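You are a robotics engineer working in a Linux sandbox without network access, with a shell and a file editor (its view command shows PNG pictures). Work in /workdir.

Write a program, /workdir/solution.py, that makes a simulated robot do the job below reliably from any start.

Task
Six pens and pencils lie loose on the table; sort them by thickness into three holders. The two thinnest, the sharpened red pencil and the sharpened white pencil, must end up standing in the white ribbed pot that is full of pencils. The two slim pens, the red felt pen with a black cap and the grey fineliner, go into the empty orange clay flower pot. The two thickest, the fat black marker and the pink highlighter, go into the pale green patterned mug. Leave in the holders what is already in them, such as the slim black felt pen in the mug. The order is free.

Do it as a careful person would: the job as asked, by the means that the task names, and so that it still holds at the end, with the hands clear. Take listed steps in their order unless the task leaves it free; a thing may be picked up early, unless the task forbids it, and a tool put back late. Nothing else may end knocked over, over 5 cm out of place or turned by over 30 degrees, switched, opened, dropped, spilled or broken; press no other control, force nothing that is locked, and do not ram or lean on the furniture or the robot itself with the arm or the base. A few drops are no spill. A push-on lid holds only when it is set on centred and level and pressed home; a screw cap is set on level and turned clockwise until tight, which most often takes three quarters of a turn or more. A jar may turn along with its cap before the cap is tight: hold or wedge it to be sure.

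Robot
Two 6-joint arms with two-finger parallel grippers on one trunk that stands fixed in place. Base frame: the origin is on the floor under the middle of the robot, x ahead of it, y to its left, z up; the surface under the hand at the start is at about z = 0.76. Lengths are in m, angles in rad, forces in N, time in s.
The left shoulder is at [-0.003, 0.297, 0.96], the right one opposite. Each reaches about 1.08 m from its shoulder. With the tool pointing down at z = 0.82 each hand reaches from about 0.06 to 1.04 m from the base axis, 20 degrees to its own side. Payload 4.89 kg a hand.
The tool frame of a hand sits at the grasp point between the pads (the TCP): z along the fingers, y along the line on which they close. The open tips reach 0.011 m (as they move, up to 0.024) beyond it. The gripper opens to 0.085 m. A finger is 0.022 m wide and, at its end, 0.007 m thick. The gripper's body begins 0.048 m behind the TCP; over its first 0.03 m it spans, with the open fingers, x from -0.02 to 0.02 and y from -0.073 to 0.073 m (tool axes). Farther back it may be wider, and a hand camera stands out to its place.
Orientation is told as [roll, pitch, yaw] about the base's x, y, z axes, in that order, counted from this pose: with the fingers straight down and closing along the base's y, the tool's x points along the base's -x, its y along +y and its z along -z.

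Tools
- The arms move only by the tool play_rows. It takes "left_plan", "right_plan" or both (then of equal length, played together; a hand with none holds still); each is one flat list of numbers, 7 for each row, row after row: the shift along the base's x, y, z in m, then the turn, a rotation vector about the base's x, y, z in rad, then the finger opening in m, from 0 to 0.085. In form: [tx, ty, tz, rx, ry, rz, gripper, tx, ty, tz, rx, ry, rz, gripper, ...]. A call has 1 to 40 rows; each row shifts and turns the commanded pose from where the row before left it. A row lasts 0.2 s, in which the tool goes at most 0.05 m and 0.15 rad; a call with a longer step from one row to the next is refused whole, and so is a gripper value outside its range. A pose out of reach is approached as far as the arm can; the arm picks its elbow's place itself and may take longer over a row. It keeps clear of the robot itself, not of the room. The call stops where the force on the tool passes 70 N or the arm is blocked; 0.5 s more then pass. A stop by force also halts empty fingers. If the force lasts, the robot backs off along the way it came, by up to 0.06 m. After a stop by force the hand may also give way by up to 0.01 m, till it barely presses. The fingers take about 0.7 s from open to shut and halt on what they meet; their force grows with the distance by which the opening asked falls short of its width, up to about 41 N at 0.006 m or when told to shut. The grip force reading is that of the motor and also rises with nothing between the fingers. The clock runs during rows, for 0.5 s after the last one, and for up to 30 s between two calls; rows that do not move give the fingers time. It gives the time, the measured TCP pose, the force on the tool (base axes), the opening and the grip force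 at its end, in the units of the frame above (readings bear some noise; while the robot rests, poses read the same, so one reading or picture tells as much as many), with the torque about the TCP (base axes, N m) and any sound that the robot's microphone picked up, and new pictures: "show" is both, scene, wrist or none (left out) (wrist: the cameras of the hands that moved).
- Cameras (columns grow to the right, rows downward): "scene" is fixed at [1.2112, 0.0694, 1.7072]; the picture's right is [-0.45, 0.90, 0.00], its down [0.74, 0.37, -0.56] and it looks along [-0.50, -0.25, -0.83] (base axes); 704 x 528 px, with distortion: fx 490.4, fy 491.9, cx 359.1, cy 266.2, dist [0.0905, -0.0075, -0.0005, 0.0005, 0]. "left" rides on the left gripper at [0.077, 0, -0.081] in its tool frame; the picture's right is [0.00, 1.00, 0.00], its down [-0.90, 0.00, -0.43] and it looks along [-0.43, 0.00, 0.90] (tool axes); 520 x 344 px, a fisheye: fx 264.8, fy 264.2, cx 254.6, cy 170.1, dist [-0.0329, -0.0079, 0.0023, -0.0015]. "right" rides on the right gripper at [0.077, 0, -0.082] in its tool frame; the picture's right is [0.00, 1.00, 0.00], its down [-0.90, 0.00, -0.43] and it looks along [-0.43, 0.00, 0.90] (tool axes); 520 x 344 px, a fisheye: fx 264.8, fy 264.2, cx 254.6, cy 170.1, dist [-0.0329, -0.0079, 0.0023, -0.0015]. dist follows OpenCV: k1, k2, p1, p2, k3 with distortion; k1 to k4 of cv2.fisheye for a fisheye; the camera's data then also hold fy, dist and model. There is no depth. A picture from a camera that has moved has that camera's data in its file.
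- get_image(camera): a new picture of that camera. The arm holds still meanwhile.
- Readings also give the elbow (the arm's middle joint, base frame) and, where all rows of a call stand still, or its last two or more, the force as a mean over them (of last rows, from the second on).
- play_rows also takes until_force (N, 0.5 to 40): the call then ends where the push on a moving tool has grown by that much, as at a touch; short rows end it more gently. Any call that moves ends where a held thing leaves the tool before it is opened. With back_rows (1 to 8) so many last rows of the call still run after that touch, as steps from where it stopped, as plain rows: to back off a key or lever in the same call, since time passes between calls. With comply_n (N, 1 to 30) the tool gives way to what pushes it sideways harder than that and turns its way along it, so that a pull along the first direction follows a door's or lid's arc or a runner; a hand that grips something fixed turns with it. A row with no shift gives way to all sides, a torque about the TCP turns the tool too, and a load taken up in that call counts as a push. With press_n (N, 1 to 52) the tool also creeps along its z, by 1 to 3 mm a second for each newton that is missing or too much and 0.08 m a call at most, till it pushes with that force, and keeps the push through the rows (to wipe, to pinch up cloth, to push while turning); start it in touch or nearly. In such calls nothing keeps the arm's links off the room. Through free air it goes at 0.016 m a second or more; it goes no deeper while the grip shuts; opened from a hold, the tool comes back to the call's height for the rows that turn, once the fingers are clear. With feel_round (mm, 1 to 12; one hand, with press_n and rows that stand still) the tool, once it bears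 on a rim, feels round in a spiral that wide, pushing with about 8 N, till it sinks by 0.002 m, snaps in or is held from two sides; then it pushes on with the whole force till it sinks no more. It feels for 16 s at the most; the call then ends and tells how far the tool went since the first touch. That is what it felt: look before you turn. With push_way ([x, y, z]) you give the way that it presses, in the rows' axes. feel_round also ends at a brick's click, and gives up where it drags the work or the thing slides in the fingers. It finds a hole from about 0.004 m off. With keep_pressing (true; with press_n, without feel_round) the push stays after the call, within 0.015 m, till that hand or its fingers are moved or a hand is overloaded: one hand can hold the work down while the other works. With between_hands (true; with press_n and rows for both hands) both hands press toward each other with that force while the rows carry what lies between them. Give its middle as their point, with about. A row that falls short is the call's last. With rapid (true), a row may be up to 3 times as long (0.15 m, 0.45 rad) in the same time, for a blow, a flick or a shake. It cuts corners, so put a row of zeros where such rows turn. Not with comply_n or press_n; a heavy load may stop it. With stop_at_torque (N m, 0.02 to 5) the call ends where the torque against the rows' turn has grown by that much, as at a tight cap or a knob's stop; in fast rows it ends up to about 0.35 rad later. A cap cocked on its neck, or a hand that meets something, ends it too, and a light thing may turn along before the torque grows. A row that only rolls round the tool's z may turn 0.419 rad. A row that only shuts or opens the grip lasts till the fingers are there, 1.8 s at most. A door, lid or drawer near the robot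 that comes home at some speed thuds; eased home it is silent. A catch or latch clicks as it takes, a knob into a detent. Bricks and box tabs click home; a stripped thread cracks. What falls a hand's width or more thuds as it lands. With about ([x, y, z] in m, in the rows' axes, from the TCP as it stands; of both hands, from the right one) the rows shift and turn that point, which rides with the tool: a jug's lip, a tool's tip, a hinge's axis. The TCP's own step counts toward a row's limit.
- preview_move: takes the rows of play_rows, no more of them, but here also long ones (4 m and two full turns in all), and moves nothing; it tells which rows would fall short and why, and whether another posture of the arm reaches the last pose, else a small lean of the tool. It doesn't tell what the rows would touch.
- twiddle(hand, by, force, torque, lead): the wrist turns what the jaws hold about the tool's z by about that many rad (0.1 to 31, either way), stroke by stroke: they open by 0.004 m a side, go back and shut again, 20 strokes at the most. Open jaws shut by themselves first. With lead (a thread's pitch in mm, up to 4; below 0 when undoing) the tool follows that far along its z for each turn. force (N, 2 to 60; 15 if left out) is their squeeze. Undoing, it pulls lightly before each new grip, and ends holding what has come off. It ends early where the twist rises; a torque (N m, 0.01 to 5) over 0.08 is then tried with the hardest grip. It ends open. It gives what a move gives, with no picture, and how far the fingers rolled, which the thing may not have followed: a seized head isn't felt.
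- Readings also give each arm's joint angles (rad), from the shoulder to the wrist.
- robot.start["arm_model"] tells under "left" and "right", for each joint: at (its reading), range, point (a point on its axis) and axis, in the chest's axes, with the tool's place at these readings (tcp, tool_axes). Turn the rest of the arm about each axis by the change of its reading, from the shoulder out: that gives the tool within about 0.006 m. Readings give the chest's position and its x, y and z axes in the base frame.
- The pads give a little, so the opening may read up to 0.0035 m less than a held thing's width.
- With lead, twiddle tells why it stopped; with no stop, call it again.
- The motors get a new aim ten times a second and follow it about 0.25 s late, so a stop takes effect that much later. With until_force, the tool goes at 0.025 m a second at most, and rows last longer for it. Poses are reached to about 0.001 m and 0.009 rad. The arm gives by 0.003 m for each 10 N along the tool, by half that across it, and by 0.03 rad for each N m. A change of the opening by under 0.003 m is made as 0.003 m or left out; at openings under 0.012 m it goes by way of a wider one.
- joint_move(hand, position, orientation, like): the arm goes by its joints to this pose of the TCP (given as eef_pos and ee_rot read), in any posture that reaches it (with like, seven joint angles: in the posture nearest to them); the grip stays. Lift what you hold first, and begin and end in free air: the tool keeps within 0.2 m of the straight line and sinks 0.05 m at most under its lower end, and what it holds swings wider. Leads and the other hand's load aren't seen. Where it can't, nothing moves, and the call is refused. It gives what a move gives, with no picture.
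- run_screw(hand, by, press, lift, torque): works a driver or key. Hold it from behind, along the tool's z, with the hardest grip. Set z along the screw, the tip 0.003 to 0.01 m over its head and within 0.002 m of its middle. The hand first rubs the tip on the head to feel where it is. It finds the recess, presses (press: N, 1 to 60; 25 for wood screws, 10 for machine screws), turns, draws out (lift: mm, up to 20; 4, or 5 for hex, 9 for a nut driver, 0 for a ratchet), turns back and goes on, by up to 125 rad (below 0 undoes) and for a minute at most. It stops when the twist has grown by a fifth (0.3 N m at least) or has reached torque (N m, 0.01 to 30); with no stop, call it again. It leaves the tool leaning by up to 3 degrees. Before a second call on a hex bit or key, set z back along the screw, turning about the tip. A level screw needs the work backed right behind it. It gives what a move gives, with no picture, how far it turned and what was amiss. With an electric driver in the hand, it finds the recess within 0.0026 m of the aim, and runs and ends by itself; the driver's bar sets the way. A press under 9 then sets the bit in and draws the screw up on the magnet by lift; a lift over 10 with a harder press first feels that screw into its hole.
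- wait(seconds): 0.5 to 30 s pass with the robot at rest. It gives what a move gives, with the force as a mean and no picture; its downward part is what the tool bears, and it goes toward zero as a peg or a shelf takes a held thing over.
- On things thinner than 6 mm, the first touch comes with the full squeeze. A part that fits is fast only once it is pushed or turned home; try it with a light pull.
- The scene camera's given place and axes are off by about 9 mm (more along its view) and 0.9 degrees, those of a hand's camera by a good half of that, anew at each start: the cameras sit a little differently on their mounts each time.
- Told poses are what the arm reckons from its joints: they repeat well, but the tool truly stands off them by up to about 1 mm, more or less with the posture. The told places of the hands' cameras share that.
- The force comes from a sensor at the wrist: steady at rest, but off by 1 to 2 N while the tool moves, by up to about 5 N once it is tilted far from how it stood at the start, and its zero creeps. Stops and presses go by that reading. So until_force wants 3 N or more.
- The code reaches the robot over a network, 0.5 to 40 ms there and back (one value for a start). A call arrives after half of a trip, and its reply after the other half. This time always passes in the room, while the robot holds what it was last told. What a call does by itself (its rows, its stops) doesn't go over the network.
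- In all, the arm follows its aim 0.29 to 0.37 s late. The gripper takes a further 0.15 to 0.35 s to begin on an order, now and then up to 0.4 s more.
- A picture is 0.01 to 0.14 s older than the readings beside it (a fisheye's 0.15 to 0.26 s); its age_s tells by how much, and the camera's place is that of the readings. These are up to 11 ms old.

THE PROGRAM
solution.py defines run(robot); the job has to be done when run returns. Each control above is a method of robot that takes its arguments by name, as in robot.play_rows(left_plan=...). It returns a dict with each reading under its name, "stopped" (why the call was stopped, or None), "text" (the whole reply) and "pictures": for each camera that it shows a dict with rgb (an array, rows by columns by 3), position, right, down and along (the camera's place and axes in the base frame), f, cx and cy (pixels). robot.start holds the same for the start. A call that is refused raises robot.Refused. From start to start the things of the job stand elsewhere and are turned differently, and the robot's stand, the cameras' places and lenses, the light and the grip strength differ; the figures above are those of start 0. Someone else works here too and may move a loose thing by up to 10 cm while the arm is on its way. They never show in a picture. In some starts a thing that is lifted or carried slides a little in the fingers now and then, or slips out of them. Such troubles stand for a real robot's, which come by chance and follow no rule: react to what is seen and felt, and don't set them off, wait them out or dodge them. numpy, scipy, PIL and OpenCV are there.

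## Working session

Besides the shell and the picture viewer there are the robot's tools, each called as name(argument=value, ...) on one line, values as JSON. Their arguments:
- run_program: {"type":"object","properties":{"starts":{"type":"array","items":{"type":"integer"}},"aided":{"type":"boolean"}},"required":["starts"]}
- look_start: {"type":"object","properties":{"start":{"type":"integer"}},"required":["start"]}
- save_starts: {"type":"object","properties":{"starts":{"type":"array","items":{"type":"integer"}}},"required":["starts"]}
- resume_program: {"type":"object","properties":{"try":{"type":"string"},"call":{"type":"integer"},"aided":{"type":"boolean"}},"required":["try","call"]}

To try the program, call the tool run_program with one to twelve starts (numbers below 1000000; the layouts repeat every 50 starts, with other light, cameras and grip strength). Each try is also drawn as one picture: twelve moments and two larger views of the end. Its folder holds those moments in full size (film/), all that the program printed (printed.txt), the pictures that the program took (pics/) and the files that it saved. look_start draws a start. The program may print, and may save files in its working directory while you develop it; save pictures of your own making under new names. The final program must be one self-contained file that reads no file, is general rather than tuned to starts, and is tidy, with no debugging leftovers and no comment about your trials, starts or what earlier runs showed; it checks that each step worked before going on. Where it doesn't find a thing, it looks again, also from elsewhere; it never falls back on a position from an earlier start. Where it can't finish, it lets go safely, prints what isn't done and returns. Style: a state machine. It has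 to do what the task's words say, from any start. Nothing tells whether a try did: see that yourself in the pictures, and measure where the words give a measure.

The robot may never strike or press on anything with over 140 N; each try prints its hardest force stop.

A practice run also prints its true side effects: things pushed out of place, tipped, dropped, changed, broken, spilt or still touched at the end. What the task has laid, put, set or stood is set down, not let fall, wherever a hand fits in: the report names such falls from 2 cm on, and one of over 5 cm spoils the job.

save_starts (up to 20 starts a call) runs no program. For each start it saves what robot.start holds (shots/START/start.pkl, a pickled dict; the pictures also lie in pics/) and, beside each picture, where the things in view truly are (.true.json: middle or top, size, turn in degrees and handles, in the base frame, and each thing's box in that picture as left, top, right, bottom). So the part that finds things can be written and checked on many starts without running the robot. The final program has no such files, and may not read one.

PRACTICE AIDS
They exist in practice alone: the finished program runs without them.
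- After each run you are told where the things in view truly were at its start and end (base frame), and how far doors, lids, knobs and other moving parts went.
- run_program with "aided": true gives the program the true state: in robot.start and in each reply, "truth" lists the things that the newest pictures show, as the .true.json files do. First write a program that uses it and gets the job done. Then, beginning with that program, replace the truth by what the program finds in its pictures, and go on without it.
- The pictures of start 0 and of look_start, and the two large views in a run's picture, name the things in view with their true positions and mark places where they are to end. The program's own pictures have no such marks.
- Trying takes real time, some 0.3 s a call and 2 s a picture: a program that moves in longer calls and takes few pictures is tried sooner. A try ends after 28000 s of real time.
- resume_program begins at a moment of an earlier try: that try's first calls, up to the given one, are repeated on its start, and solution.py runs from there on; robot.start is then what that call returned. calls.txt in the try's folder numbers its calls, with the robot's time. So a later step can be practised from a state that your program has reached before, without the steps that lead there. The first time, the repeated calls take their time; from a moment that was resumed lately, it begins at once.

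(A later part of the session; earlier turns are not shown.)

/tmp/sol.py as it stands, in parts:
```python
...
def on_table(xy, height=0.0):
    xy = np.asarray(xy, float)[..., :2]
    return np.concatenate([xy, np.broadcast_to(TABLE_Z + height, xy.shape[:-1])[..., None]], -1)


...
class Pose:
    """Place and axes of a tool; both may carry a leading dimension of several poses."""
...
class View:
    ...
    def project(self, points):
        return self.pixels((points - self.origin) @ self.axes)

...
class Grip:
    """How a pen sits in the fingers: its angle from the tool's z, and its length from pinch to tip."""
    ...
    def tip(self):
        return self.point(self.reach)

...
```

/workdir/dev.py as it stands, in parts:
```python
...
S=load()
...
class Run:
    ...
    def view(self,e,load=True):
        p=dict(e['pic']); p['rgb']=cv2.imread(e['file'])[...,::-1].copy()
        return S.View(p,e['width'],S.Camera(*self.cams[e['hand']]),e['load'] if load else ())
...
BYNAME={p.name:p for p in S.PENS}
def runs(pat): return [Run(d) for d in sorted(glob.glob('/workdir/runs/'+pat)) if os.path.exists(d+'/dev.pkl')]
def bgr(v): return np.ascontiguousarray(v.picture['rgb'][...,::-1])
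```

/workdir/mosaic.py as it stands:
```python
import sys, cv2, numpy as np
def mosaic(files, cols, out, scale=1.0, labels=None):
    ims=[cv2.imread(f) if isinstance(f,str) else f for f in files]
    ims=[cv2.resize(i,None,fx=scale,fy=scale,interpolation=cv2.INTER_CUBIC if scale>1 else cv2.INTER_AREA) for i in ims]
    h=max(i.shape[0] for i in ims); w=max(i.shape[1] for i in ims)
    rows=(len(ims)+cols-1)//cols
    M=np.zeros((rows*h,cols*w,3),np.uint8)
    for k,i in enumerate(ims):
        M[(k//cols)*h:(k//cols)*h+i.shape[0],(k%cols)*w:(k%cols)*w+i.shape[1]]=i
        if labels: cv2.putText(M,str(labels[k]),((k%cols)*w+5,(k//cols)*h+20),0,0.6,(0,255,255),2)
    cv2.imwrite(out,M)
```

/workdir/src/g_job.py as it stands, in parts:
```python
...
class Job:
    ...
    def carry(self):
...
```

run_program(starts=[1,3,5,6,7,8,9,10,11,12], aided=true)

```text
start 1: the program ran to its end; ended at 338 s after 196 calls; force stops 0; side effects: none; picture: runs/009_start1/film.png
truly, at the start (base frame, m): pencil with a red lead middle [0.698, 0.395, 0.764], turned 7.0 degrees; pencil pot top [0.899, 0.288, 0.767], turned -90.0 degrees; round wooden stand middle [0.935, 0.047, 0.787], turned -90.0 degrees; pencil with a white lead middle [0.492, 0.369, 0.763], turned 37.0 degrees; marker middle [0.464, -0.2, 0.767], turned -90.0 degrees; mug with a seedling pattern middle [0.917, -0.223, 0.809], turned -94.0 degrees; highlighter middle [0.444, -0.33, 0.768], turned -90.0 degrees; felt pen middle [0.455, 0.05, 0.765], turned -90.0 degrees; new clay pot middle [0.74, -0.532, 0.81], turned -54.0 degrees; fineliner middle [0.385, -0.07, 0.764], turned -90.0 degrees; front left viola flower middle [0.879, 0.052, 0.978], turned -90.0 degrees; lowest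 front viola flower middle [0.868, 0.031, 0.958], turned -90.0 degrees; felt pen cap middle [0.407, 0.05, 0.765], turned -90.0 degrees; scribbled paper sheet middle [0.619, -0.034, 0.76], its own corners [[0.539, 0.066, 0.76], [0.551, -0.143, 0.76], [0.699, -0.135, 0.76], [0.687, 0.075, 0.76]], 100% lying open; high middle viola flower middle [0.912, 0.03, 1.011], turned -90.0 degrees; marker cap middle [0.413, -0.2, 0.768], turned -90.0 degrees
truly, at the end (base frame, m): pencil with a red lead middle [0.907, 0.322, 0.829], turned -143.0 degrees; pencil pot top [0.899, 0.288, 0.767], turned -90.0 degrees; round wooden stand middle [0.935, 0.047, 0.787], turned -90.0 degrees; pencil with a white lead middle [0.905, 0.313, 0.815], turned -151.0 degrees; marker middle [0.932, -0.222, 0.844], turned -144.0 degrees; mug with a seedling pattern middle [0.917, -0.223, 0.809], turned -94.0 degrees; felt pen middle [0.757, -0.512, 0.828], turned -44.0 degrees; new clay pot middle [0.74, -0.532, 0.81], turned -54.0 degrees; fineliner middle [0.712, -0.537, 0.829], turned 89.0 degrees; rubber mallet middle [0.37, -0.541, 0.779], turned -90.0 degrees; claw hammer middle [0.401, 0.775, 0.773], turned -90.0 degrees; rubber stamp middle [0.55, -0.6, 0.799], turned -90.0 degrees; ink pad middle [0.555, -0.507, 0.766], turned 0.0 degrees; ink pad lid middle [0.555, -0.433, 0.762], turned to 180.0 degrees (shut 0.0, open 180.0)
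truly, parts that move: ink pad lid turns from 0 (shut) to 180 (open) degrees: 180 at the start, 180 to 180 on the way, 180 at the end; front left nail slides from 0 (shut) to 20 (open) mm: 0 at the start, 0 to 0 on the way, 0 at the end
states 57 tries [1, 1, 1, 1, 1, 1]

start 3: the program ran to its end; ended at 352 s after 196 calls; force stops 0; side effects: none; picture: runs/009_start3/film.png
truly, at the start (base frame, m): pencil with a red lead middle [0.663, 0.159, 0.764], turned 38.0 degrees; pencil pot top [0.849, 0.288, 0.767], turned -90.0 degrees; round wooden stand middle [0.885, 0.047, 0.787], turned -90.0 degrees; pencil with a white lead middle [0.403, 0.121, 0.763], turned -42.0 degrees; marker middle [0.414, -0.2, 0.767], turned -90.0 degrees; mug with a seedling pattern middle [0.99, -0.149, 0.809], turned -178.0 degrees; highlighter middle [0.394, -0.33, 0.768], turned -90.0 degrees; felt pen middle [0.405, 0.05, 0.765], turned -90.0 degrees; new clay pot middle [0.662, -0.321, 0.81], turned 55.0 degrees; fineliner middle [0.335, -0.07, 0.764], turned -90.0 degrees; front left viola flower middle [0.829, 0.051, 0.978], turned -90.0 degrees; lowest front viola flower middle [0.818, 0.031, 0.958], turned -90.0 degrees; mount board card middle [0.515, -0.31, 0.761], turned -87.0 degrees; high middle viola flower middle [0.862, 0.03, 1.011], turned -90.0 degrees; right-hand viola flower middle [0.849, -0.008, 0.99], turned -90.0 degrees; ink pad lid middle [0.505, -0.433, 0.762], turned to 180.0 degrees (shut 0.0, open 180.0)
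truly, at the end (base frame, m): pencil with a red lead middle [0.856, 0.322, 0.828], turned -142.0 degrees; pencil pot top [0.849, 0.288, 0.767], turned -90.0 degrees; round wooden stand middle [0.885, 0.047, 0.787], turned -90.0 degrees; pencil with a white lead middle [0.858, 0.311, 0.815], turned -161.0 degrees; marker middle [0.988, -0.172, 0.844], turned -45.0 degrees; mug with a seedling pattern middle [0.99, -0.149, 0.809], turned -178.0 degrees; highlighter middle [1.018, -0.137, 0.811], turned -71.0 degrees; felt pen middle [0.655, -0.352, 0.831], turned -168.0 degrees; new clay pot middle [0.662, -0.321, 0.81], turned 55.0 degrees; fineliner middle [0.634, -0.324, 0.828], turned 103.0 degrees; rubber mallet middle [0.32, -0.541, 0.779], turned -90.0 degrees; claw hammer middle [0.351, 0.775, 0.773], turned -90.0 degrees; rubber stamp middle [0.5, -0.6, 0.799], turned -90.0 degrees; ink pad middle [0.505, -0.507, 0.766], turned 0.0 degrees; ink pad lid middle [0.505, -0.433, 0.762], turned to 180.0 degrees (shut 0.0, open 180.0); twig plant label middle [0.613, 0.597, 0.766], turned -158.0 degrees
truly, parts that move: ink pad lid turns from 0 (shut) to 180 (open) degrees: 180 at the start, 180 to 180 on the way, 180 at the end; front left nail slides from 0 (shut) to 20 (open) mm: 0 at the start, 0 to 0 on the way, 0 at the end; back left nail slides from 0 (shut) to 20 (open) mm: 0 at the start, 0 to 0 on the way, 0 at the end
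states 57 tries [1, 1, 1, 1, 1, 1]

start 5: the program ran to its end; ended at 332 s after 196 calls; force stops 0; side effects: none; picture: runs/009_start5/film.png
truly, at the start (base frame, m): pencil with a red lead middle [0.594, 0.377, 0.764], turned 87.0 degrees; pencil pot top [0.849, 0.338, 0.767], turned -90.0 degrees; round wooden stand middle [0.885, 0.097, 0.787], turned -90.0 degrees; pencil with a white lead middle [0.408, 0.479, 0.763], turned 39.0 degrees; marker middle [0.414, -0.15, 0.767], turned -90.0 degrees; mug with a seedling pattern middle [0.915, -0.132, 0.809], turned -170.0 degrees; highlighter middle [0.394, -0.28, 0.768], turned -90.0 degrees; felt pen middle [0.405, 0.1, 0.765], turned -90.0 degrees; new clay pot middle [0.649, -0.304, 0.81], turned -157.0 degrees; fineliner middle [0.335, -0.02, 0.764], turned -90.0 degrees; front left viola flower middle [0.829, 0.102, 0.978], turned -90.0 degrees; mount board card middle [0.515, -0.26, 0.761], turned -87.0 degrees; lowest front viola flower middle [0.818, 0.081, 0.958], turned -90.0 degrees; high middle viola flower middle [0.862, 0.08, 1.011], turned -90.0 degrees; marker cap middle [0.363, -0.15, 0.768], turned -90.0 degrees; right-hand viola flower middle [0.849, 0.042, 0.99], turned -90.0 degrees
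truly, at the end (base frame, m): pencil with a red lead middle [0.856, 0.384, 0.843], turned 69.0 degrees; pencil pot top [0.849, 0.338, 0.767], turned -90.0 degrees; round wooden stand middle [0.885, 0.097, 0.787], turned -90.0 degrees; pencil with a white lead middle [0.867, 0.375, 0.829], turned 65.0 degrees; marker middle [0.923, -0.143, 0.844], turned -91.0 degrees; mug with a seedling pattern middle [0.915, -0.132, 0.809], turned -171.0 degrees; highlighter middle [0.949, -0.139, 0.823], turned -104.0 degrees; felt pen middle [0.671, -0.327, 0.831], turned -134.0 degrees; new clay pot middle [0.649, -0.304, 0.81], turned -157.0 degrees; fineliner middle [0.651, -0.278, 0.828], turned -14.0 degrees; rubber mallet middle [0.32, -0.491, 0.779], turned -90.0 degrees; rubber stamp middle [0.5, -0.55, 0.799], turned -90.0 degrees; claw hammer middle [0.351, 0.825, 0.773], turned -90.0 degrees; ink pad middle [0.505, -0.457, 0.766], turned 0.0 degrees; twig plant label middle [0.612, 0.648, 0.766], turned -158.0 degrees; ink pad lid middle [0.505, -0.383, 0.762], turned to 180.0 degrees (shut 0.0, open 180.0)
truly, parts that move: ink pad lid turns from 0 (shut) to 180 (open) degrees: 180 at the start, 180 to 180 on the way, 180 at the end; front left nail slides from 0 (shut) to 20 (open) mm: 0 at the start, 0 to 0 on the way, 0 at the end
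states 57 tries [1, 1, 1, 1, 1, 1]

start 6: the program ran to its end; ended at 347 s after 197 calls; force stops 0; side effects: none; picture: runs/009_start6/film.png
truly, at the start (base frame, m): pencil with a red lead middle [0.488, 0.167, 0.764], turned 18.0 degrees; pencil pot top [0.899, 0.238, 0.767], turned -90.0 degrees; round wooden stand middle [0.935, -0.003, 0.787], turned -90.0 degrees; pencil with a white lead middle [0.589, 0.318, 0.763], turned 63.0 degrees; marker middle [0.464, -0.25, 0.767], turned -90.0 degrees; mug with a seedling pattern middle [0.854, -0.23, 0.809], turned -55.0 degrees; highlighter middle [0.444, -0.38, 0.768], turned -90.0 degrees; felt pen middle [0.455, 0.0, 0.765], turned -90.0 degrees; new clay pot middle [0.73, -0.57, 0.81], turned -92.0 degrees; fineliner middle [0.385, -0.12, 0.764], turned -90.0 degrees; mount board card middle [0.565, -0.36, 0.761], turned -87.0 degrees; marker cap middle [0.413, -0.25, 0.768], turned -90.0 degrees; highlighter cap middle [0.409, -0.38, 0.768], turned -90.0 degrees; front left viola flower middle [0.879, 0.001, 0.978], turned -90.0 degrees; ink pad lid middle [0.555, -0.483, 0.762], turned to 180.0 degrees (shut 0.0, open 180.0); lowest front viola flower middle [0.868, -0.019, 0.958], turned -90.0 degrees
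truly, at the end (base frame, m): pencil with a red lead middle [0.917, 0.268, 0.829], turned -160.0 degrees; pencil pot top [0.899, 0.238, 0.767], turned -90.0 degrees; round wooden stand middle [0.935, -0.003, 0.787], turned -90.0 degrees; pencil with a white lead middle [0.92, 0.263, 0.821], turned -164.0 degrees; marker middle [0.863, -0.219, 0.844], turned -44.0 degrees; mug with a seedling pattern middle [0.854, -0.23, 0.809], turned -55.0 degrees; highlighter middle [0.842, -0.229, 0.808], turned -154.0 degrees; felt pen middle [0.74, -0.549, 0.827], turned -42.0 degrees; new clay pot middle [0.73, -0.57, 0.81], turned -92.0 degrees; fineliner middle [0.744, -0.594, 0.828], turned -150.0 degrees; rubber mallet middle [0.37, -0.591, 0.779], turned -90.0 degrees; claw hammer middle [0.401, 0.725, 0.773], turned -90.0 degrees; rubber stamp middle [0.55, -0.65, 0.799], turned -90.0 degrees; ink pad middle [0.555, -0.557, 0.766], turned 0.0 degrees; ink pad lid middle [0.555, -0.483, 0.762], turned to 180.0 degrees (shut 0.0, open 180.0)
truly, parts that move: ink pad lid turns from 0 (shut) to 180 (open) degrees: 180 at the start, 180 to 180 on the way, 180 at the end
states 57 tries [1, 1, 1, 1, 1, 1]

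start 7: the program ran to its end; ended at 332 s after 195 calls; force stops 0; side effects: none; picture: runs/009_start7/film.png
truly, at the start (base frame, m): pencil with a red lead middle [0.413, 0.256, 0.764], turned -82.0 degrees; round wooden stand middle [0.885, 0.047, 0.787], turned -90.0 degrees; pencil with a white lead middle [0.608, 0.339, 0.763], turned -178.0 degrees; marker middle [0.414, -0.2, 0.767], turned -90.0 degrees; mug with a seedling pattern middle [0.739, -0.157, 0.809], turned -104.0 degrees; highlighter middle [0.394, -0.33, 0.768], turned -90.0 degrees; felt pen middle [0.405, 0.05, 0.765], turned -90.0 degrees; new clay pot middle [0.686, -0.429, 0.81], turned 83.0 degrees; fineliner middle [0.335, -0.07, 0.764], turned -90.0 degrees; felt pen cap middle [0.763, -0.11, 0.861], turned 131.0 degrees; mount board card middle [0.515, -0.31, 0.761], turned -87.0 degrees; marker cap middle [0.363, -0.2, 0.768], turned -90.0 degrees; felt pen middle [0.747, -0.117, 0.817], turned 131.0 degrees; right-hand viola flower middle [0.849, -0.008, 0.99], turned -90.0 degrees; front left viola flower middle [0.829, 0.051, 0.978], turned -90.0 degrees; scribbled paper sheet middle [0.569, -0.034, 0.76], its own corners [[0.489, 0.066, 0.76], [0.501, -0.143, 0.76], [0.649, -0.135, 0.76], [0.637, 0.075, 0.76]], 100% lying open
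truly, at the end (base frame, m): pencil with a red lead middle [0.857, 0.332, 0.84], turned -118.0 degrees; pencil pot top [0.849, 0.288, 0.767], turned -90.0 degrees; round wooden stand middle [0.885, 0.047, 0.787], turned -90.0 degrees; pencil with a white lead middle [0.873, 0.317, 0.825], turned 14.0 degrees; marker middle [0.759, -0.144, 0.844], turned 46.0 degrees; mug with a seedling pattern middle [0.739, -0.157, 0.809], turned -104.0 degrees; highlighter middle [0.735, -0.122, 0.823], turned 14.0 degrees; felt pen middle [0.66, -0.433, 0.828], turned 105.0 degrees; new clay pot middle [0.686, -0.429, 0.81], turned 83.0 degrees; fineliner middle [0.694, -0.459, 0.83], turned -150.0 degrees; rubber mallet middle [0.32, -0.541, 0.779], turned -90.0 degrees; claw hammer middle [0.351, 0.775, 0.773], turned -90.0 degrees; rubber stamp middle [0.5, -0.6, 0.799], turned -90.0 degrees; ink pad middle [0.505, -0.507, 0.766], turned 0.0 degrees; ink pad lid middle [0.505, -0.433, 0.762], turned to 180.0 degrees (shut 0.0, open 180.0); twig plant label middle [0.613, 0.597, 0.766], turned -158.0 degrees
truly, parts that move: ink pad lid turns from 0 (shut) to 180 (open) degrees: 180 at the start, 180 to 180 on the way, 180 at the end
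states 57 tries [1, 1, 1, 1, 1, 1]

start 8: the program ran to its end; ended at 332 s after 196 calls; force stops 0; side effects: none; picture: runs/009_start8/film.png
truly, at the start (base frame, m): pencil with a red lead middle [0.365, 0.264, 0.764], turned -11.0 degrees; pencil pot top [0.849, 0.238, 0.767], turned -90.0 degrees; round wooden stand middle [0.885, -0.003, 0.787], turned -90.0 degrees; pencil with a white lead middle [0.48, 0.197, 0.763], turned -15.0 degrees; marker middle [0.414, -0.25, 0.767], turned -90.0 degrees; mug with a seedling pattern middle [0.843, -0.236, 0.809], turned -151.0 degrees; highlighter middle [0.394, -0.38, 0.768], turned -90.0 degrees; felt pen middle [0.405, 0.0, 0.765], turned -90.0 degrees; new clay pot middle [0.831, -0.418, 0.81], turned 135.0 degrees; fineliner middle [0.335, -0.12, 0.764], turned -90.0 degrees; front left viola flower middle [0.829, 0.001, 0.978], turned -90.0 degrees; lowest front viola flower middle [0.818, -0.019, 0.958], turned -90.0 degrees; high middle viola flower middle [0.862, -0.02, 1.011], turned -90.0 degrees; mount board card middle [0.515, -0.36, 0.761], turned -87.0 degrees; pencil with a black lead middle [0.812, 0.218, 0.834], turned 9.0 degrees; right-hand viola flower middle [0.849, -0.058, 0.99], turned -90.0 degrees
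truly, at the end (base frame, m): pencil with a red lead middle [0.862, 0.285, 0.848], turned 84.0 degrees; pencil pot top [0.849, 0.238, 0.767], turned -90.0 degrees; round wooden stand middle [0.885, -0.003, 0.787], turned -90.0 degrees; pencil with a white lead middle [0.853, 0.277, 0.827], turned 82.0 degrees; marker middle [0.862, -0.242, 0.844], turned -58.0 degrees; mug with a seedling pattern middle [0.843, -0.236, 0.809], turned -151.0 degrees; highlighter middle [0.861, -0.213, 0.81], turned -70.0 degrees; felt pen middle [0.852, -0.439, 0.83], turned -151.0 degrees; new clay pot middle [0.831, -0.418, 0.81], turned 135.0 degrees; fineliner middle [0.834, -0.393, 0.827], turned -15.0 degrees; rubber mallet middle [0.32, -0.591, 0.779], turned -90.0 degrees; claw hammer middle [0.351, 0.725, 0.773], turned -90.0 degrees; rubber stamp middle [0.5, -0.65, 0.799], turned -90.0 degrees; ink pad middle [0.505, -0.557, 0.766], turned 0.0 degrees; ink pad lid middle [0.505, -0.483, 0.762], turned to 180.0 degrees (shut 0.0, open 180.0); twig plant label middle [0.612, 0.547, 0.766], turned -158.0 degrees
truly, parts that move: ink pad lid turns from 0 (shut) to 180 (open) degrees: 180 at the start, 180 to 180 on the way, 180 at the end; front left nail slides from 0 (shut) to 20 (open) mm: 0 at the start, 0 to 0 on the way, 0 at the end
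states 57 tries [1, 1, 1, 1, 1, 1]

start 9: the program ran to its end; ended at 343 s after 195 calls; force stops 0; side effects: none; picture: runs/009_start9/film.png
truly, at the start (base frame, m): pencil with a red lead middle [0.469, 0.495, 0.764], turned -163.0 degrees; pencil pot top [0.849, 0.338, 0.767], turned -90.0 degrees; round wooden stand middle [0.885, 0.097, 0.787], turned -90.0 degrees; pencil with a white lead middle [0.327, 0.311, 0.763], turned -55.0 degrees; marker middle [0.414, -0.15, 0.767], turned -90.0 degrees; mug with a seedling pattern middle [0.887, -0.093, 0.809], turned -163.0 degrees; highlighter middle [0.394, -0.28, 0.768], turned -90.0 degrees; felt pen middle [0.405, 0.1, 0.765], turned -90.0 degrees; new clay pot middle [0.848, -0.359, 0.81], turned -103.0 degrees; fineliner middle [0.335, -0.02, 0.764], turned -90.0 degrees; front left viola flower middle [0.829, 0.101, 0.978], turned -90.0 degrees; pencil with a black lead middle [0.812, 0.318, 0.834], turned 9.0 degrees; pencil with a dark grey lead middle [0.814, 0.327, 0.825], turned 13.0 degrees; hb graphite pencil middle [0.825, 0.3, 0.839], turned -130.0 degrees; pencil with a sky blue lead middle [0.82, 0.374, 0.843], turned 131.0 degrees; lowest front viola flower middle [0.818, 0.081, 0.958], turned -90.0 degrees
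truly, at the end (base frame, m): pencil with a red lead middle [0.848, 0.375, 0.83], turned -132.0 degrees; pencil pot top [0.849, 0.338, 0.767], turned -90.0 degrees; round wooden stand middle [0.885, 0.097, 0.787], turned -90.0 degrees; pencil with a white lead middle [0.863, 0.375, 0.827], turned 58.0 degrees; marker middle [0.883, -0.077, 0.844], turned 3.0 degrees; mug with a seedling pattern middle [0.887, -0.093, 0.809], turned -163.0 degrees; highlighter middle [0.909, -0.075, 0.81], turned -101.0 degrees; felt pen middle [0.848, -0.392, 0.831], turned -178.0 degrees; new clay pot middle [0.848, -0.359, 0.81], turned -103.0 degrees; fineliner middle [0.854, -0.334, 0.827], turned -22.0 degrees; rubber mallet middle [0.32, -0.491, 0.779], turned -90.0 degrees; rubber stamp middle [0.5, -0.55, 0.799], turned -90.0 degrees; claw hammer middle [0.351, 0.825, 0.773], turned -90.0 degrees; ink pad middle [0.505, -0.457, 0.766], turned 0.0 degrees; twig plant label middle [0.613, 0.647, 0.766], turned -158.0 degrees; ink pad lid middle [0.505, -0.383, 0.762], turned to 180.0 degrees (shut 0.0, open 180.0)
truly, parts that move: ink pad lid turns from 0 (shut) to 180 (open) degrees: 180 at the start, 180 to 180 on the way, 180 at the end; front right nail slides from 0 (shut) to 20 (open) mm: 0 at the start, 0 to 0 on the way, 0 at the end; front left nail slides from 0 (shut) to 20 (open) mm: 0 at the start, 0 to 0 on the way, 0 at the end; back left nail slides from 0 (shut) to 20 (open) mm: 0 at the start, 0 to 0 on the way, 0 at the end
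states 57 tries [1, 1, 1, 1, 1, 1]

start 10: the program ran to its end; ended at 341 s after 196 calls; force stops 0; side effects: none; picture: runs/009_start10/film.png
truly, at the start (base frame, m): pencil with a red lead middle [0.686, 0.43, 0.764], turned -128.0 degrees; pencil pot top [0.849, 0.288, 0.767], turned -90.0 degrees; round wooden stand middle [0.885, 0.047, 0.787], turned -90.0 degrees; pencil with a white lead middle [0.68, 0.23, 0.763], turned -98.0 degrees; marker middle [0.414, -0.2, 0.767], turned -90.0 degrees; mug with a seedling pattern middle [0.963, -0.131, 0.809], turned 0.0 degrees; highlighter middle [0.394, -0.33, 0.768], turned -90.0 degrees; felt pen middle [0.405, 0.05, 0.765], turned -90.0 degrees; new clay pot middle [0.718, -0.552, 0.81], turned 142.0 degrees; fineliner middle [0.335, -0.07, 0.764], turned -90.0 degrees; right-hand viola flower middle [0.849, -0.008, 0.99], turned -90.0 degrees; front left viola flower middle [0.829, 0.051, 0.978], turned -90.0 degrees; mount board card middle [0.515, -0.31, 0.761], turned -87.0 degrees; lowest front viola flower middle [0.818, 0.031, 0.958], turned -90.0 degrees; high middle viola flower middle [0.862, 0.03, 1.011], turned -90.0 degrees; pencil with a black lead middle [0.812, 0.268, 0.834], turned 9.0 degrees
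truly, at the end (base frame, m): pencil with a red lead middle [0.852, 0.335, 0.844], turned -95.0 degrees; pencil pot top [0.849, 0.288, 0.767], turned -90.0 degrees; round wooden stand middle [0.885, 0.047, 0.787], turned -90.0 degrees; pencil with a white lead middle [0.862, 0.328, 0.829], turned 89.0 degrees; marker middle [0.945, -0.12, 0.832], turned -137.0 degrees; mug with a seedling pattern middle [0.963, -0.131, 0.809], turned 0.0 degrees; highlighter middle [0.931, -0.117, 0.823], turned -1.0 degrees; felt pen middle [0.744, -0.548, 0.829], turned -89.0 degrees; new clay pot middle [0.718, -0.552, 0.81], turned 142.0 degrees; fineliner middle [0.695, -0.556, 0.826], turned 92.0 degrees; rubber mallet middle [0.32, -0.541, 0.779], turned -90.0 degrees; claw hammer middle [0.351, 0.775, 0.773], turned -90.0 degrees; rubber stamp middle [0.5, -0.6, 0.799], turned -90.0 degrees; ink pad middle [0.505, -0.507, 0.766], turned 0.0 degrees; ink pad lid middle [0.505, -0.433, 0.762], turned to 180.0 degrees (shut 0.0, open 180.0); twig plant label middle [0.613, 0.597, 0.766], turned -158.0 degrees
truly, parts that move: ink pad lid turns from 0 (shut) to 180 (open) degrees: 180 at the start, 180 to 180 on the way, 180 at the end; front left nail slides from 0 (shut) to 20 (open) mm: 0 at the start, 0 to 0 on the way, 0 at the end; kitchen scale tare button slides from 0 (shut) to 2 (open) mm: -0 at the start, -0 to -0 on the way, -0 at the end
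states 57 tries [1, 1, 1, 1, 1, 1]

start 11: the program ran to its end; ended at 342 s after 195 calls; force stops 0; side effects: none; picture: runs/009_start11/film.png
truly, at the start (base frame, m): pencil with a red lead middle [0.402, 0.225, 0.764], turned -66.0 degrees; pencil pot top [0.849, 0.338, 0.767], turned -90.0 degrees; round wooden stand middle [0.885, 0.097, 0.787], turned -90.0 degrees; pencil with a white lead middle [0.279, 0.187, 0.763], turned -139.0 degrees; marker middle [0.414, -0.15, 0.767], turned -90.0 degrees; mug with a seedling pattern middle [0.821, -0.118, 0.809], turned -143.0 degrees; highlighter middle [0.394, -0.28, 0.768], turned -90.0 degrees; felt pen middle [0.405, 0.1, 0.765], turned -90.0 degrees; new clay pot middle [0.74, -0.309, 0.81], turned -49.0 degrees; fineliner middle [0.335, -0.02, 0.764], turned -90.0 degrees; mount board card middle [0.515, -0.26, 0.761], turned -87.0 degrees; marker cap middle [0.363, -0.15, 0.768], turned -90.0 degrees; highlighter cap middle [0.359, -0.28, 0.768], turned -90.0 degrees; front left viola flower middle [0.829, 0.102, 0.978], turned -90.0 degrees; scribbled paper sheet middle [0.569, 0.016, 0.76], its own corners [[0.489, 0.116, 0.76], [0.501, -0.093, 0.76], [0.649, -0.085, 0.76], [0.637, 0.125, 0.76]], 100% lying open; ink pad lid middle [0.505, -0.383, 0.762], turned to 180.0 degrees (shut 0.0, open 180.0)
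truly, at the end (base frame, m): pencil with a red lead middle [0.842, 0.386, 0.851], turned 76.0 degrees; pencil pot top [0.849, 0.338, 0.767], turned -90.0 degrees; round wooden stand middle [0.885, 0.097, 0.787], turned -90.0 degrees; pencil with a white lead middle [0.85, 0.36, 0.813], turned -151.0 degrees; marker middle [0.829, -0.118, 0.832], turned -59.0 degrees; mug with a seedling pattern middle [0.821, -0.118, 0.809], turned -143.0 degrees; highlighter middle [0.85, -0.121, 0.823], turned -94.0 degrees; felt pen middle [0.772, -0.318, 0.831], turned -105.0 degrees; new clay pot middle [0.74, -0.309, 0.81], turned -49.0 degrees; fineliner middle [0.742, -0.284, 0.827], turned -15.0 degrees; rubber mallet middle [0.32, -0.491, 0.779], turned -90.0 degrees; rubber stamp middle [0.5, -0.55, 0.799], turned -90.0 degrees; claw hammer middle [0.351, 0.825, 0.773], turned -90.0 degrees; ink pad middle [0.505, -0.457, 0.766], turned 0.0 degrees; ink pad lid middle [0.505, -0.383, 0.762], turned to 180.0 degrees (shut 0.0, open 180.0); twig plant label middle [0.612, 0.648, 0.766], turned -158.0 degrees
truly, parts that move: ink pad lid turns from 0 (shut) to 180 (open) degrees: 180 at the start, 180 to 180 on the way, 180 at the end
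states 57 tries [1, 1, 1, 1, 1, 1]

start 12: the program ran to its end; ended at 329 s after 196 calls; force stops 0; side effects: none; picture: runs/009_start12/film.png
truly, at the start (base frame, m): pencil with a red lead middle [0.574, 0.178, 0.764], turned 64.0 degrees; pencil pot top [0.849, 0.288, 0.767], turned -90.0 degrees; round wooden stand middle [0.885, 0.047, 0.787], turned -90.0 degrees; pencil with a white lead middle [0.419, 0.15, 0.763], turned 162.0 degrees; marker middle [0.414, -0.2, 0.767], turned -90.0 degrees; mug with a seedling pattern middle [0.745, -0.155, 0.809], turned -50.0 degrees; highlighter middle [0.394, -0.33, 0.768], turned -90.0 degrees; felt pen middle [0.405, 0.05, 0.765], turned -90.0 degrees; new clay pot middle [0.707, -0.491, 0.81], turned 98.0 degrees; fineliner middle [0.335, -0.07, 0.764], turned -90.0 degrees; front left viola flower middle [0.829, 0.052, 0.978], turned -90.0 degrees; lowest front viola flower middle [0.818, 0.031, 0.958], turned -90.0 degrees; high middle viola flower middle [0.862, 0.03, 1.011], turned -90.0 degrees; right-hand viola flower middle [0.849, -0.008, 0.99], turned -90.0 degrees; mount board card middle [0.515, -0.31, 0.761], turned -87.0 degrees; highlighter cap middle [0.359, -0.33, 0.768], turned -90.0 degrees
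truly, at the end (base frame, m): pencil with a red lead middle [0.855, 0.324, 0.829], turned -141.0 degrees; pencil pot top [0.849, 0.288, 0.767], turned -90.0 degrees; round wooden stand middle [0.885, 0.047, 0.787], turned -90.0 degrees; pencil with a white lead middle [0.873, 0.323, 0.829], turned -137.0 degrees; marker middle [0.744, -0.126, 0.844], turned 15.0 degrees; mug with a seedling pattern middle [0.745, -0.155, 0.809], turned -50.0 degrees; highlighter middle [0.741, -0.162, 0.824], turned -162.0 degrees; felt pen middle [0.676, -0.502, 0.832], turned 134.0 degrees; new clay pot middle [0.707, -0.491, 0.81], turned 98.0 degrees; fineliner middle [0.724, -0.505, 0.826], turned -135.0 degrees; rubber mallet middle [0.32, -0.541, 0.779], turned -90.0 degrees; claw hammer middle [0.351, 0.775, 0.773], turned -90.0 degrees; rubber stamp middle [0.5, -0.6, 0.799], turned -90.0 degrees; ink pad middle [0.505, -0.507, 0.766], turned 0.0 degrees; ink pad lid middle [0.505, -0.433, 0.762], turned to 180.0 degrees (shut 0.0, open 180.0); twig plant label middle [0.612, 0.598, 0.766], turned -158.0 degrees
truly, parts that move: ink pad lid turns from 0 (shut) to 180 (open) degrees: 180 at the start, 180 to 180 on the way, 180 at the end; kitchen scale tare button slides from 0 (shut) to 2 (open) mm: -0 at the start, -0 to -0 on the way, -0 at the end; front right nail slides from 0 (shut) to 20 (open) mm: 0 at the start, 0 to 0 on the way, 0 at the end
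states 57 tries [1, 1, 1, 1, 1, 1]
```

```bash
cd /workdir; cat > t_z.py <<'E'
from dev import *
import sys
for R in runs(sys.argv[1]):
    print('start',R.s)
    for nm,key in (('white pencil','pencil with a white lead'),('red pencil','pencil with a red lead')):
        seq=[]
        for e in R.looks:
            T=[t for t in (e['truth'] or []) if t['name']==key] if isinstance(e['truth'],list) else [t for t in e['truth']['things'] if t['name']==key]
            if T and T[0]['centre'][2]>0.78 and e['state'] in('lower','confirm'):
                xy=e['stands']['white ribbed pot']; seq.append((e['state'][0],np.round((np.array(T[0]['centre'])-[*xy,.76])*1e3).astype(int).tolist()))
        b=[e for e in R.looks if e['state']=='lower' and e['pen']==nm][0]; up=b['berth'][2]; g=S.Grip(BYNAME[nm],*b['grip']); tip=S.Pose(*b['berth'][:2]).carry(g.tip[None])[0]-[*b['stands']['white ribbed pot'],.76]
        print(' ',nm,'foot',np.round(tip*1e3).astype(int),'tilt',round(np.degrees(np.arccos(up[2]))),'az',round(np.degrees(np.arctan2(up[1],up[0]))),[s for i,s in enumerate(seq) if i==0 or s[1]!=seq[i-1][1]])
E
python t_z.py '009*'
```

```text
start 1
  white pencil foot [-4 24  7] tilt 14 az 60 [('l', [3, 40, 71]), ('c', [12, 33, 60]), ('l', [13, 31, 60]), ('c', [6, 27, 55])]
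  red pencil foot [-16  20   7] tilt 19 az 60 [('l', [-5, 40, 88]), ('c', [8, 36, 69])]
start 10
  white pencil foot [12 20  7] tilt 14 az 80 [('l', [15, 32, 71]), ('c', [13, 39, 69]), ('l', [11, 39, 69])]
  red pencil foot [-8 16  7] tilt 19 az 80 [('l', [-4, 42, 89]), ('c', [1, 46, 84])]
start 11
  white pencil foot [12 20  7] tilt 14 az 80 [('l', [12, 33, 71]), ('c', [12, 39, 69]), ('l', [3, 18, 53])]
  red pencil foot [-8 24  7] tilt 14 az 80 [('l', [-7, 42, 92]), ('c', [-5, 44, 91])]
start 12
  white pencil foot [ 8 20  7] tilt 14 az 80 [('l', [10, 33, 72]), ('c', [11, 39, 70]), ('l', [11, 40, 70]), ('c', [23, 34, 69])]
  red pencil foot [-8 16  7] tilt 19 az 80 [('l', [-5, 41, 90]), ('c', [5, 35, 69])]
start 3
  white pencil foot [ 0 24  7] tilt 14 az 40 [('l', [10, 32, 72]), ('c', [10, 40, 69]), ('l', [8, 41, 69]), ('c', [7, 23, 55])]
  red pencil foot [-12   8   7] tilt 24 az 80 [('l', [-4, 41, 87]), ('c', [5, 34, 68])]
start 5
  white pencil foot [ 4 16  7] tilt 19 az 60 [('l', [16, 34, 70]), ('c', [16, 37, 69])]
  red pencil foot [-12  20   7] tilt 19 az 60 [('l', [4, 44, 90]), ('c', [5, 46, 83])]
start 6
  white pencil foot [-8 24  7] tilt 19 az 40 [('l', [6, 38, 70]), ('c', [16, 29, 60]), ('l', [21, 26, 61])]
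  red pencil foot [-12  20   7] tilt 19 az 60 [('l', [2, 43, 90]), ('c', [18, 31, 69])]
start 7
  white pencil foot [ 0 24  7] tilt 14 az 60 [('l', [4, 36, 70]), ('c', [23, 28, 65]), ('l', [23, 29, 65])]
  red pencil foot [-12  20   7] tilt 19 az 60 [('l', [2, 42, 89]), ('c', [7, 44, 80])]
start 8
  white pencil foot [ 8 16  7] tilt 19 az 80 [('l', [10, 36, 70]), ('c', [11, 42, 68]), ('l', [7, 43, 68]), ('c', [5, 42, 67])]
  red pencil foot [12 20  7] tilt 14 az 80 [('l', [14, 37, 92]), ('c', [14, 50, 88])]
start 9
  white pencil foot [ 4 16  7] tilt 19 az 60 [('l', [13, 33, 70]), ('c', [13, 40, 67]), ('l', [13, 39, 67]), ('c', [16, 38, 67])]
  red pencil foot [-20  12   7] tilt 24 az 60 [('l', [-2, 42, 87]), ('c', [1, 38, 70])]
```

View /workdir/runs/009_start1/film.png

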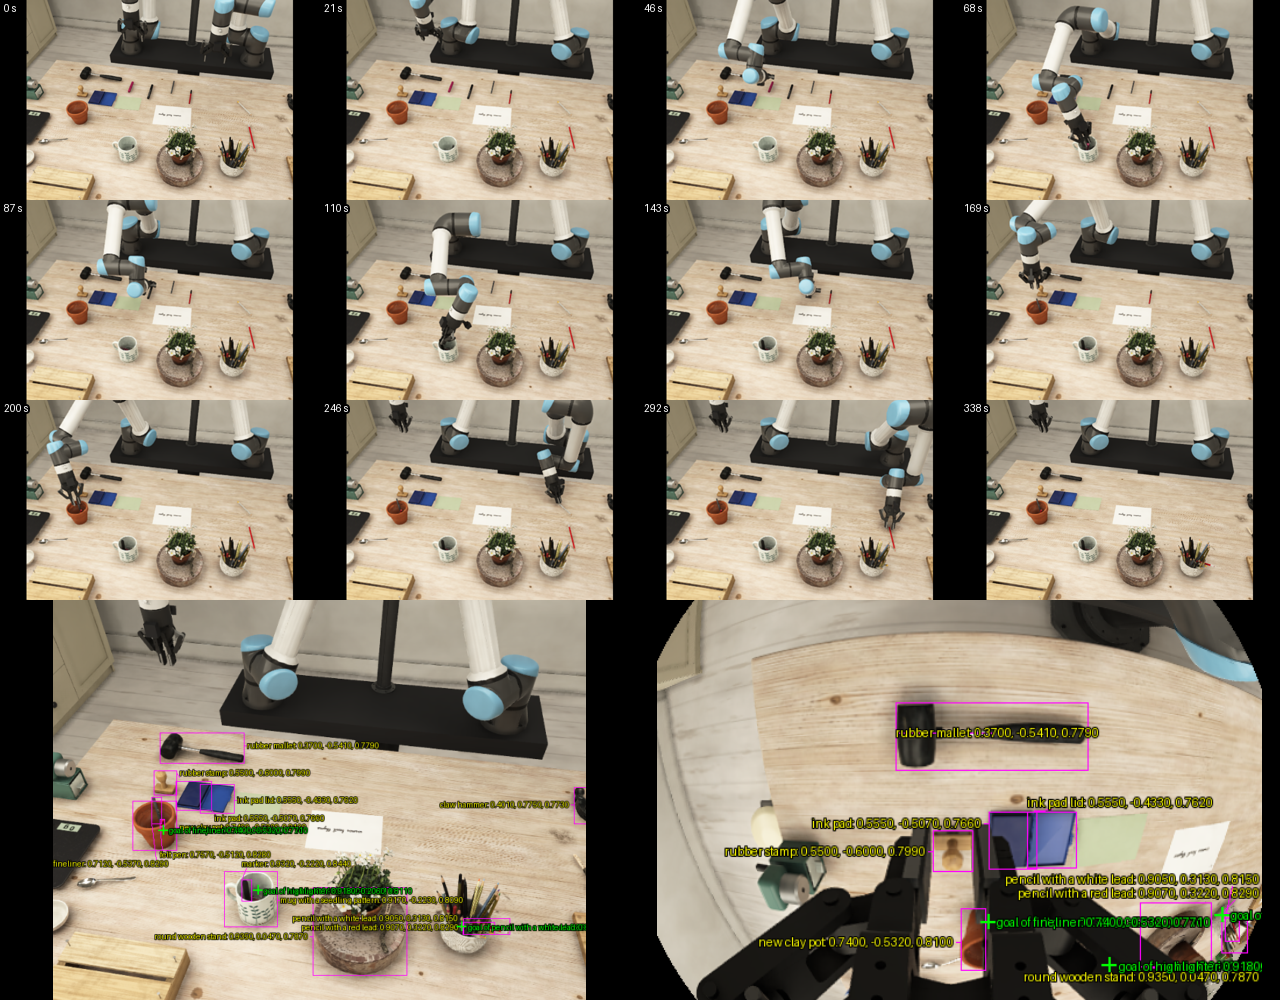

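```bash
cd /workdir; cat mosaic.py; cat > t_x.py <<'E'
from dev import *
ims=[];lab=[]
for R in runs('009*'):
    if R.s not in (1,8,11,3): continue
    for e in [e for e in R.looks if e['state']=='confirm' and e['pen']=='red pencil'][:4]:
        v=R.view(e); c=v.project(S.on_table(e['stands']['white ribbed pot'],0.07)).astype(int)
        im=cv2.getRectSubPix(bgr(v),(240,240),(float(c[0]),float(c[1]))); ims.append(im); lab.append(R.s)
mosaic(ims,4,'v/x.png',1.4,lab)
E
python t_x.py
```

```text
import sys, cv2, numpy as np
def mosaic(files, cols, out, scale=1.0, labels=None):
    ims=[cv2.imread(f) if isinstance(f,str) else f for f in files]
    ims=[cv2.resize(i,None,fx=scale,fy=scale,interpolation=cv2.INTER_CUBIC if scale>1 else cv2.INTER_AREA) for i in ims]
    h=max(i.shape[0] for i in ims); w=max(i.shape[1] for i in ims)
    rows=(len(ims)+cols-1)//cols
    M=np.zeros((rows*h,cols*w,3),np.uint8)
    for k,i in enumerate(ims):
        M[(k//cols)*h:(k//cols)*h+i.shape[0],(k%cols)*w:(k%cols)*w+i.shape[1]]=i
        if labels: cv2.putText(M,str(labels[k]),((k%cols)*w+5,(k//cols)*h+20),0,0.6,(0,255,255),2)
    cv2.imwrite(out,M)
```

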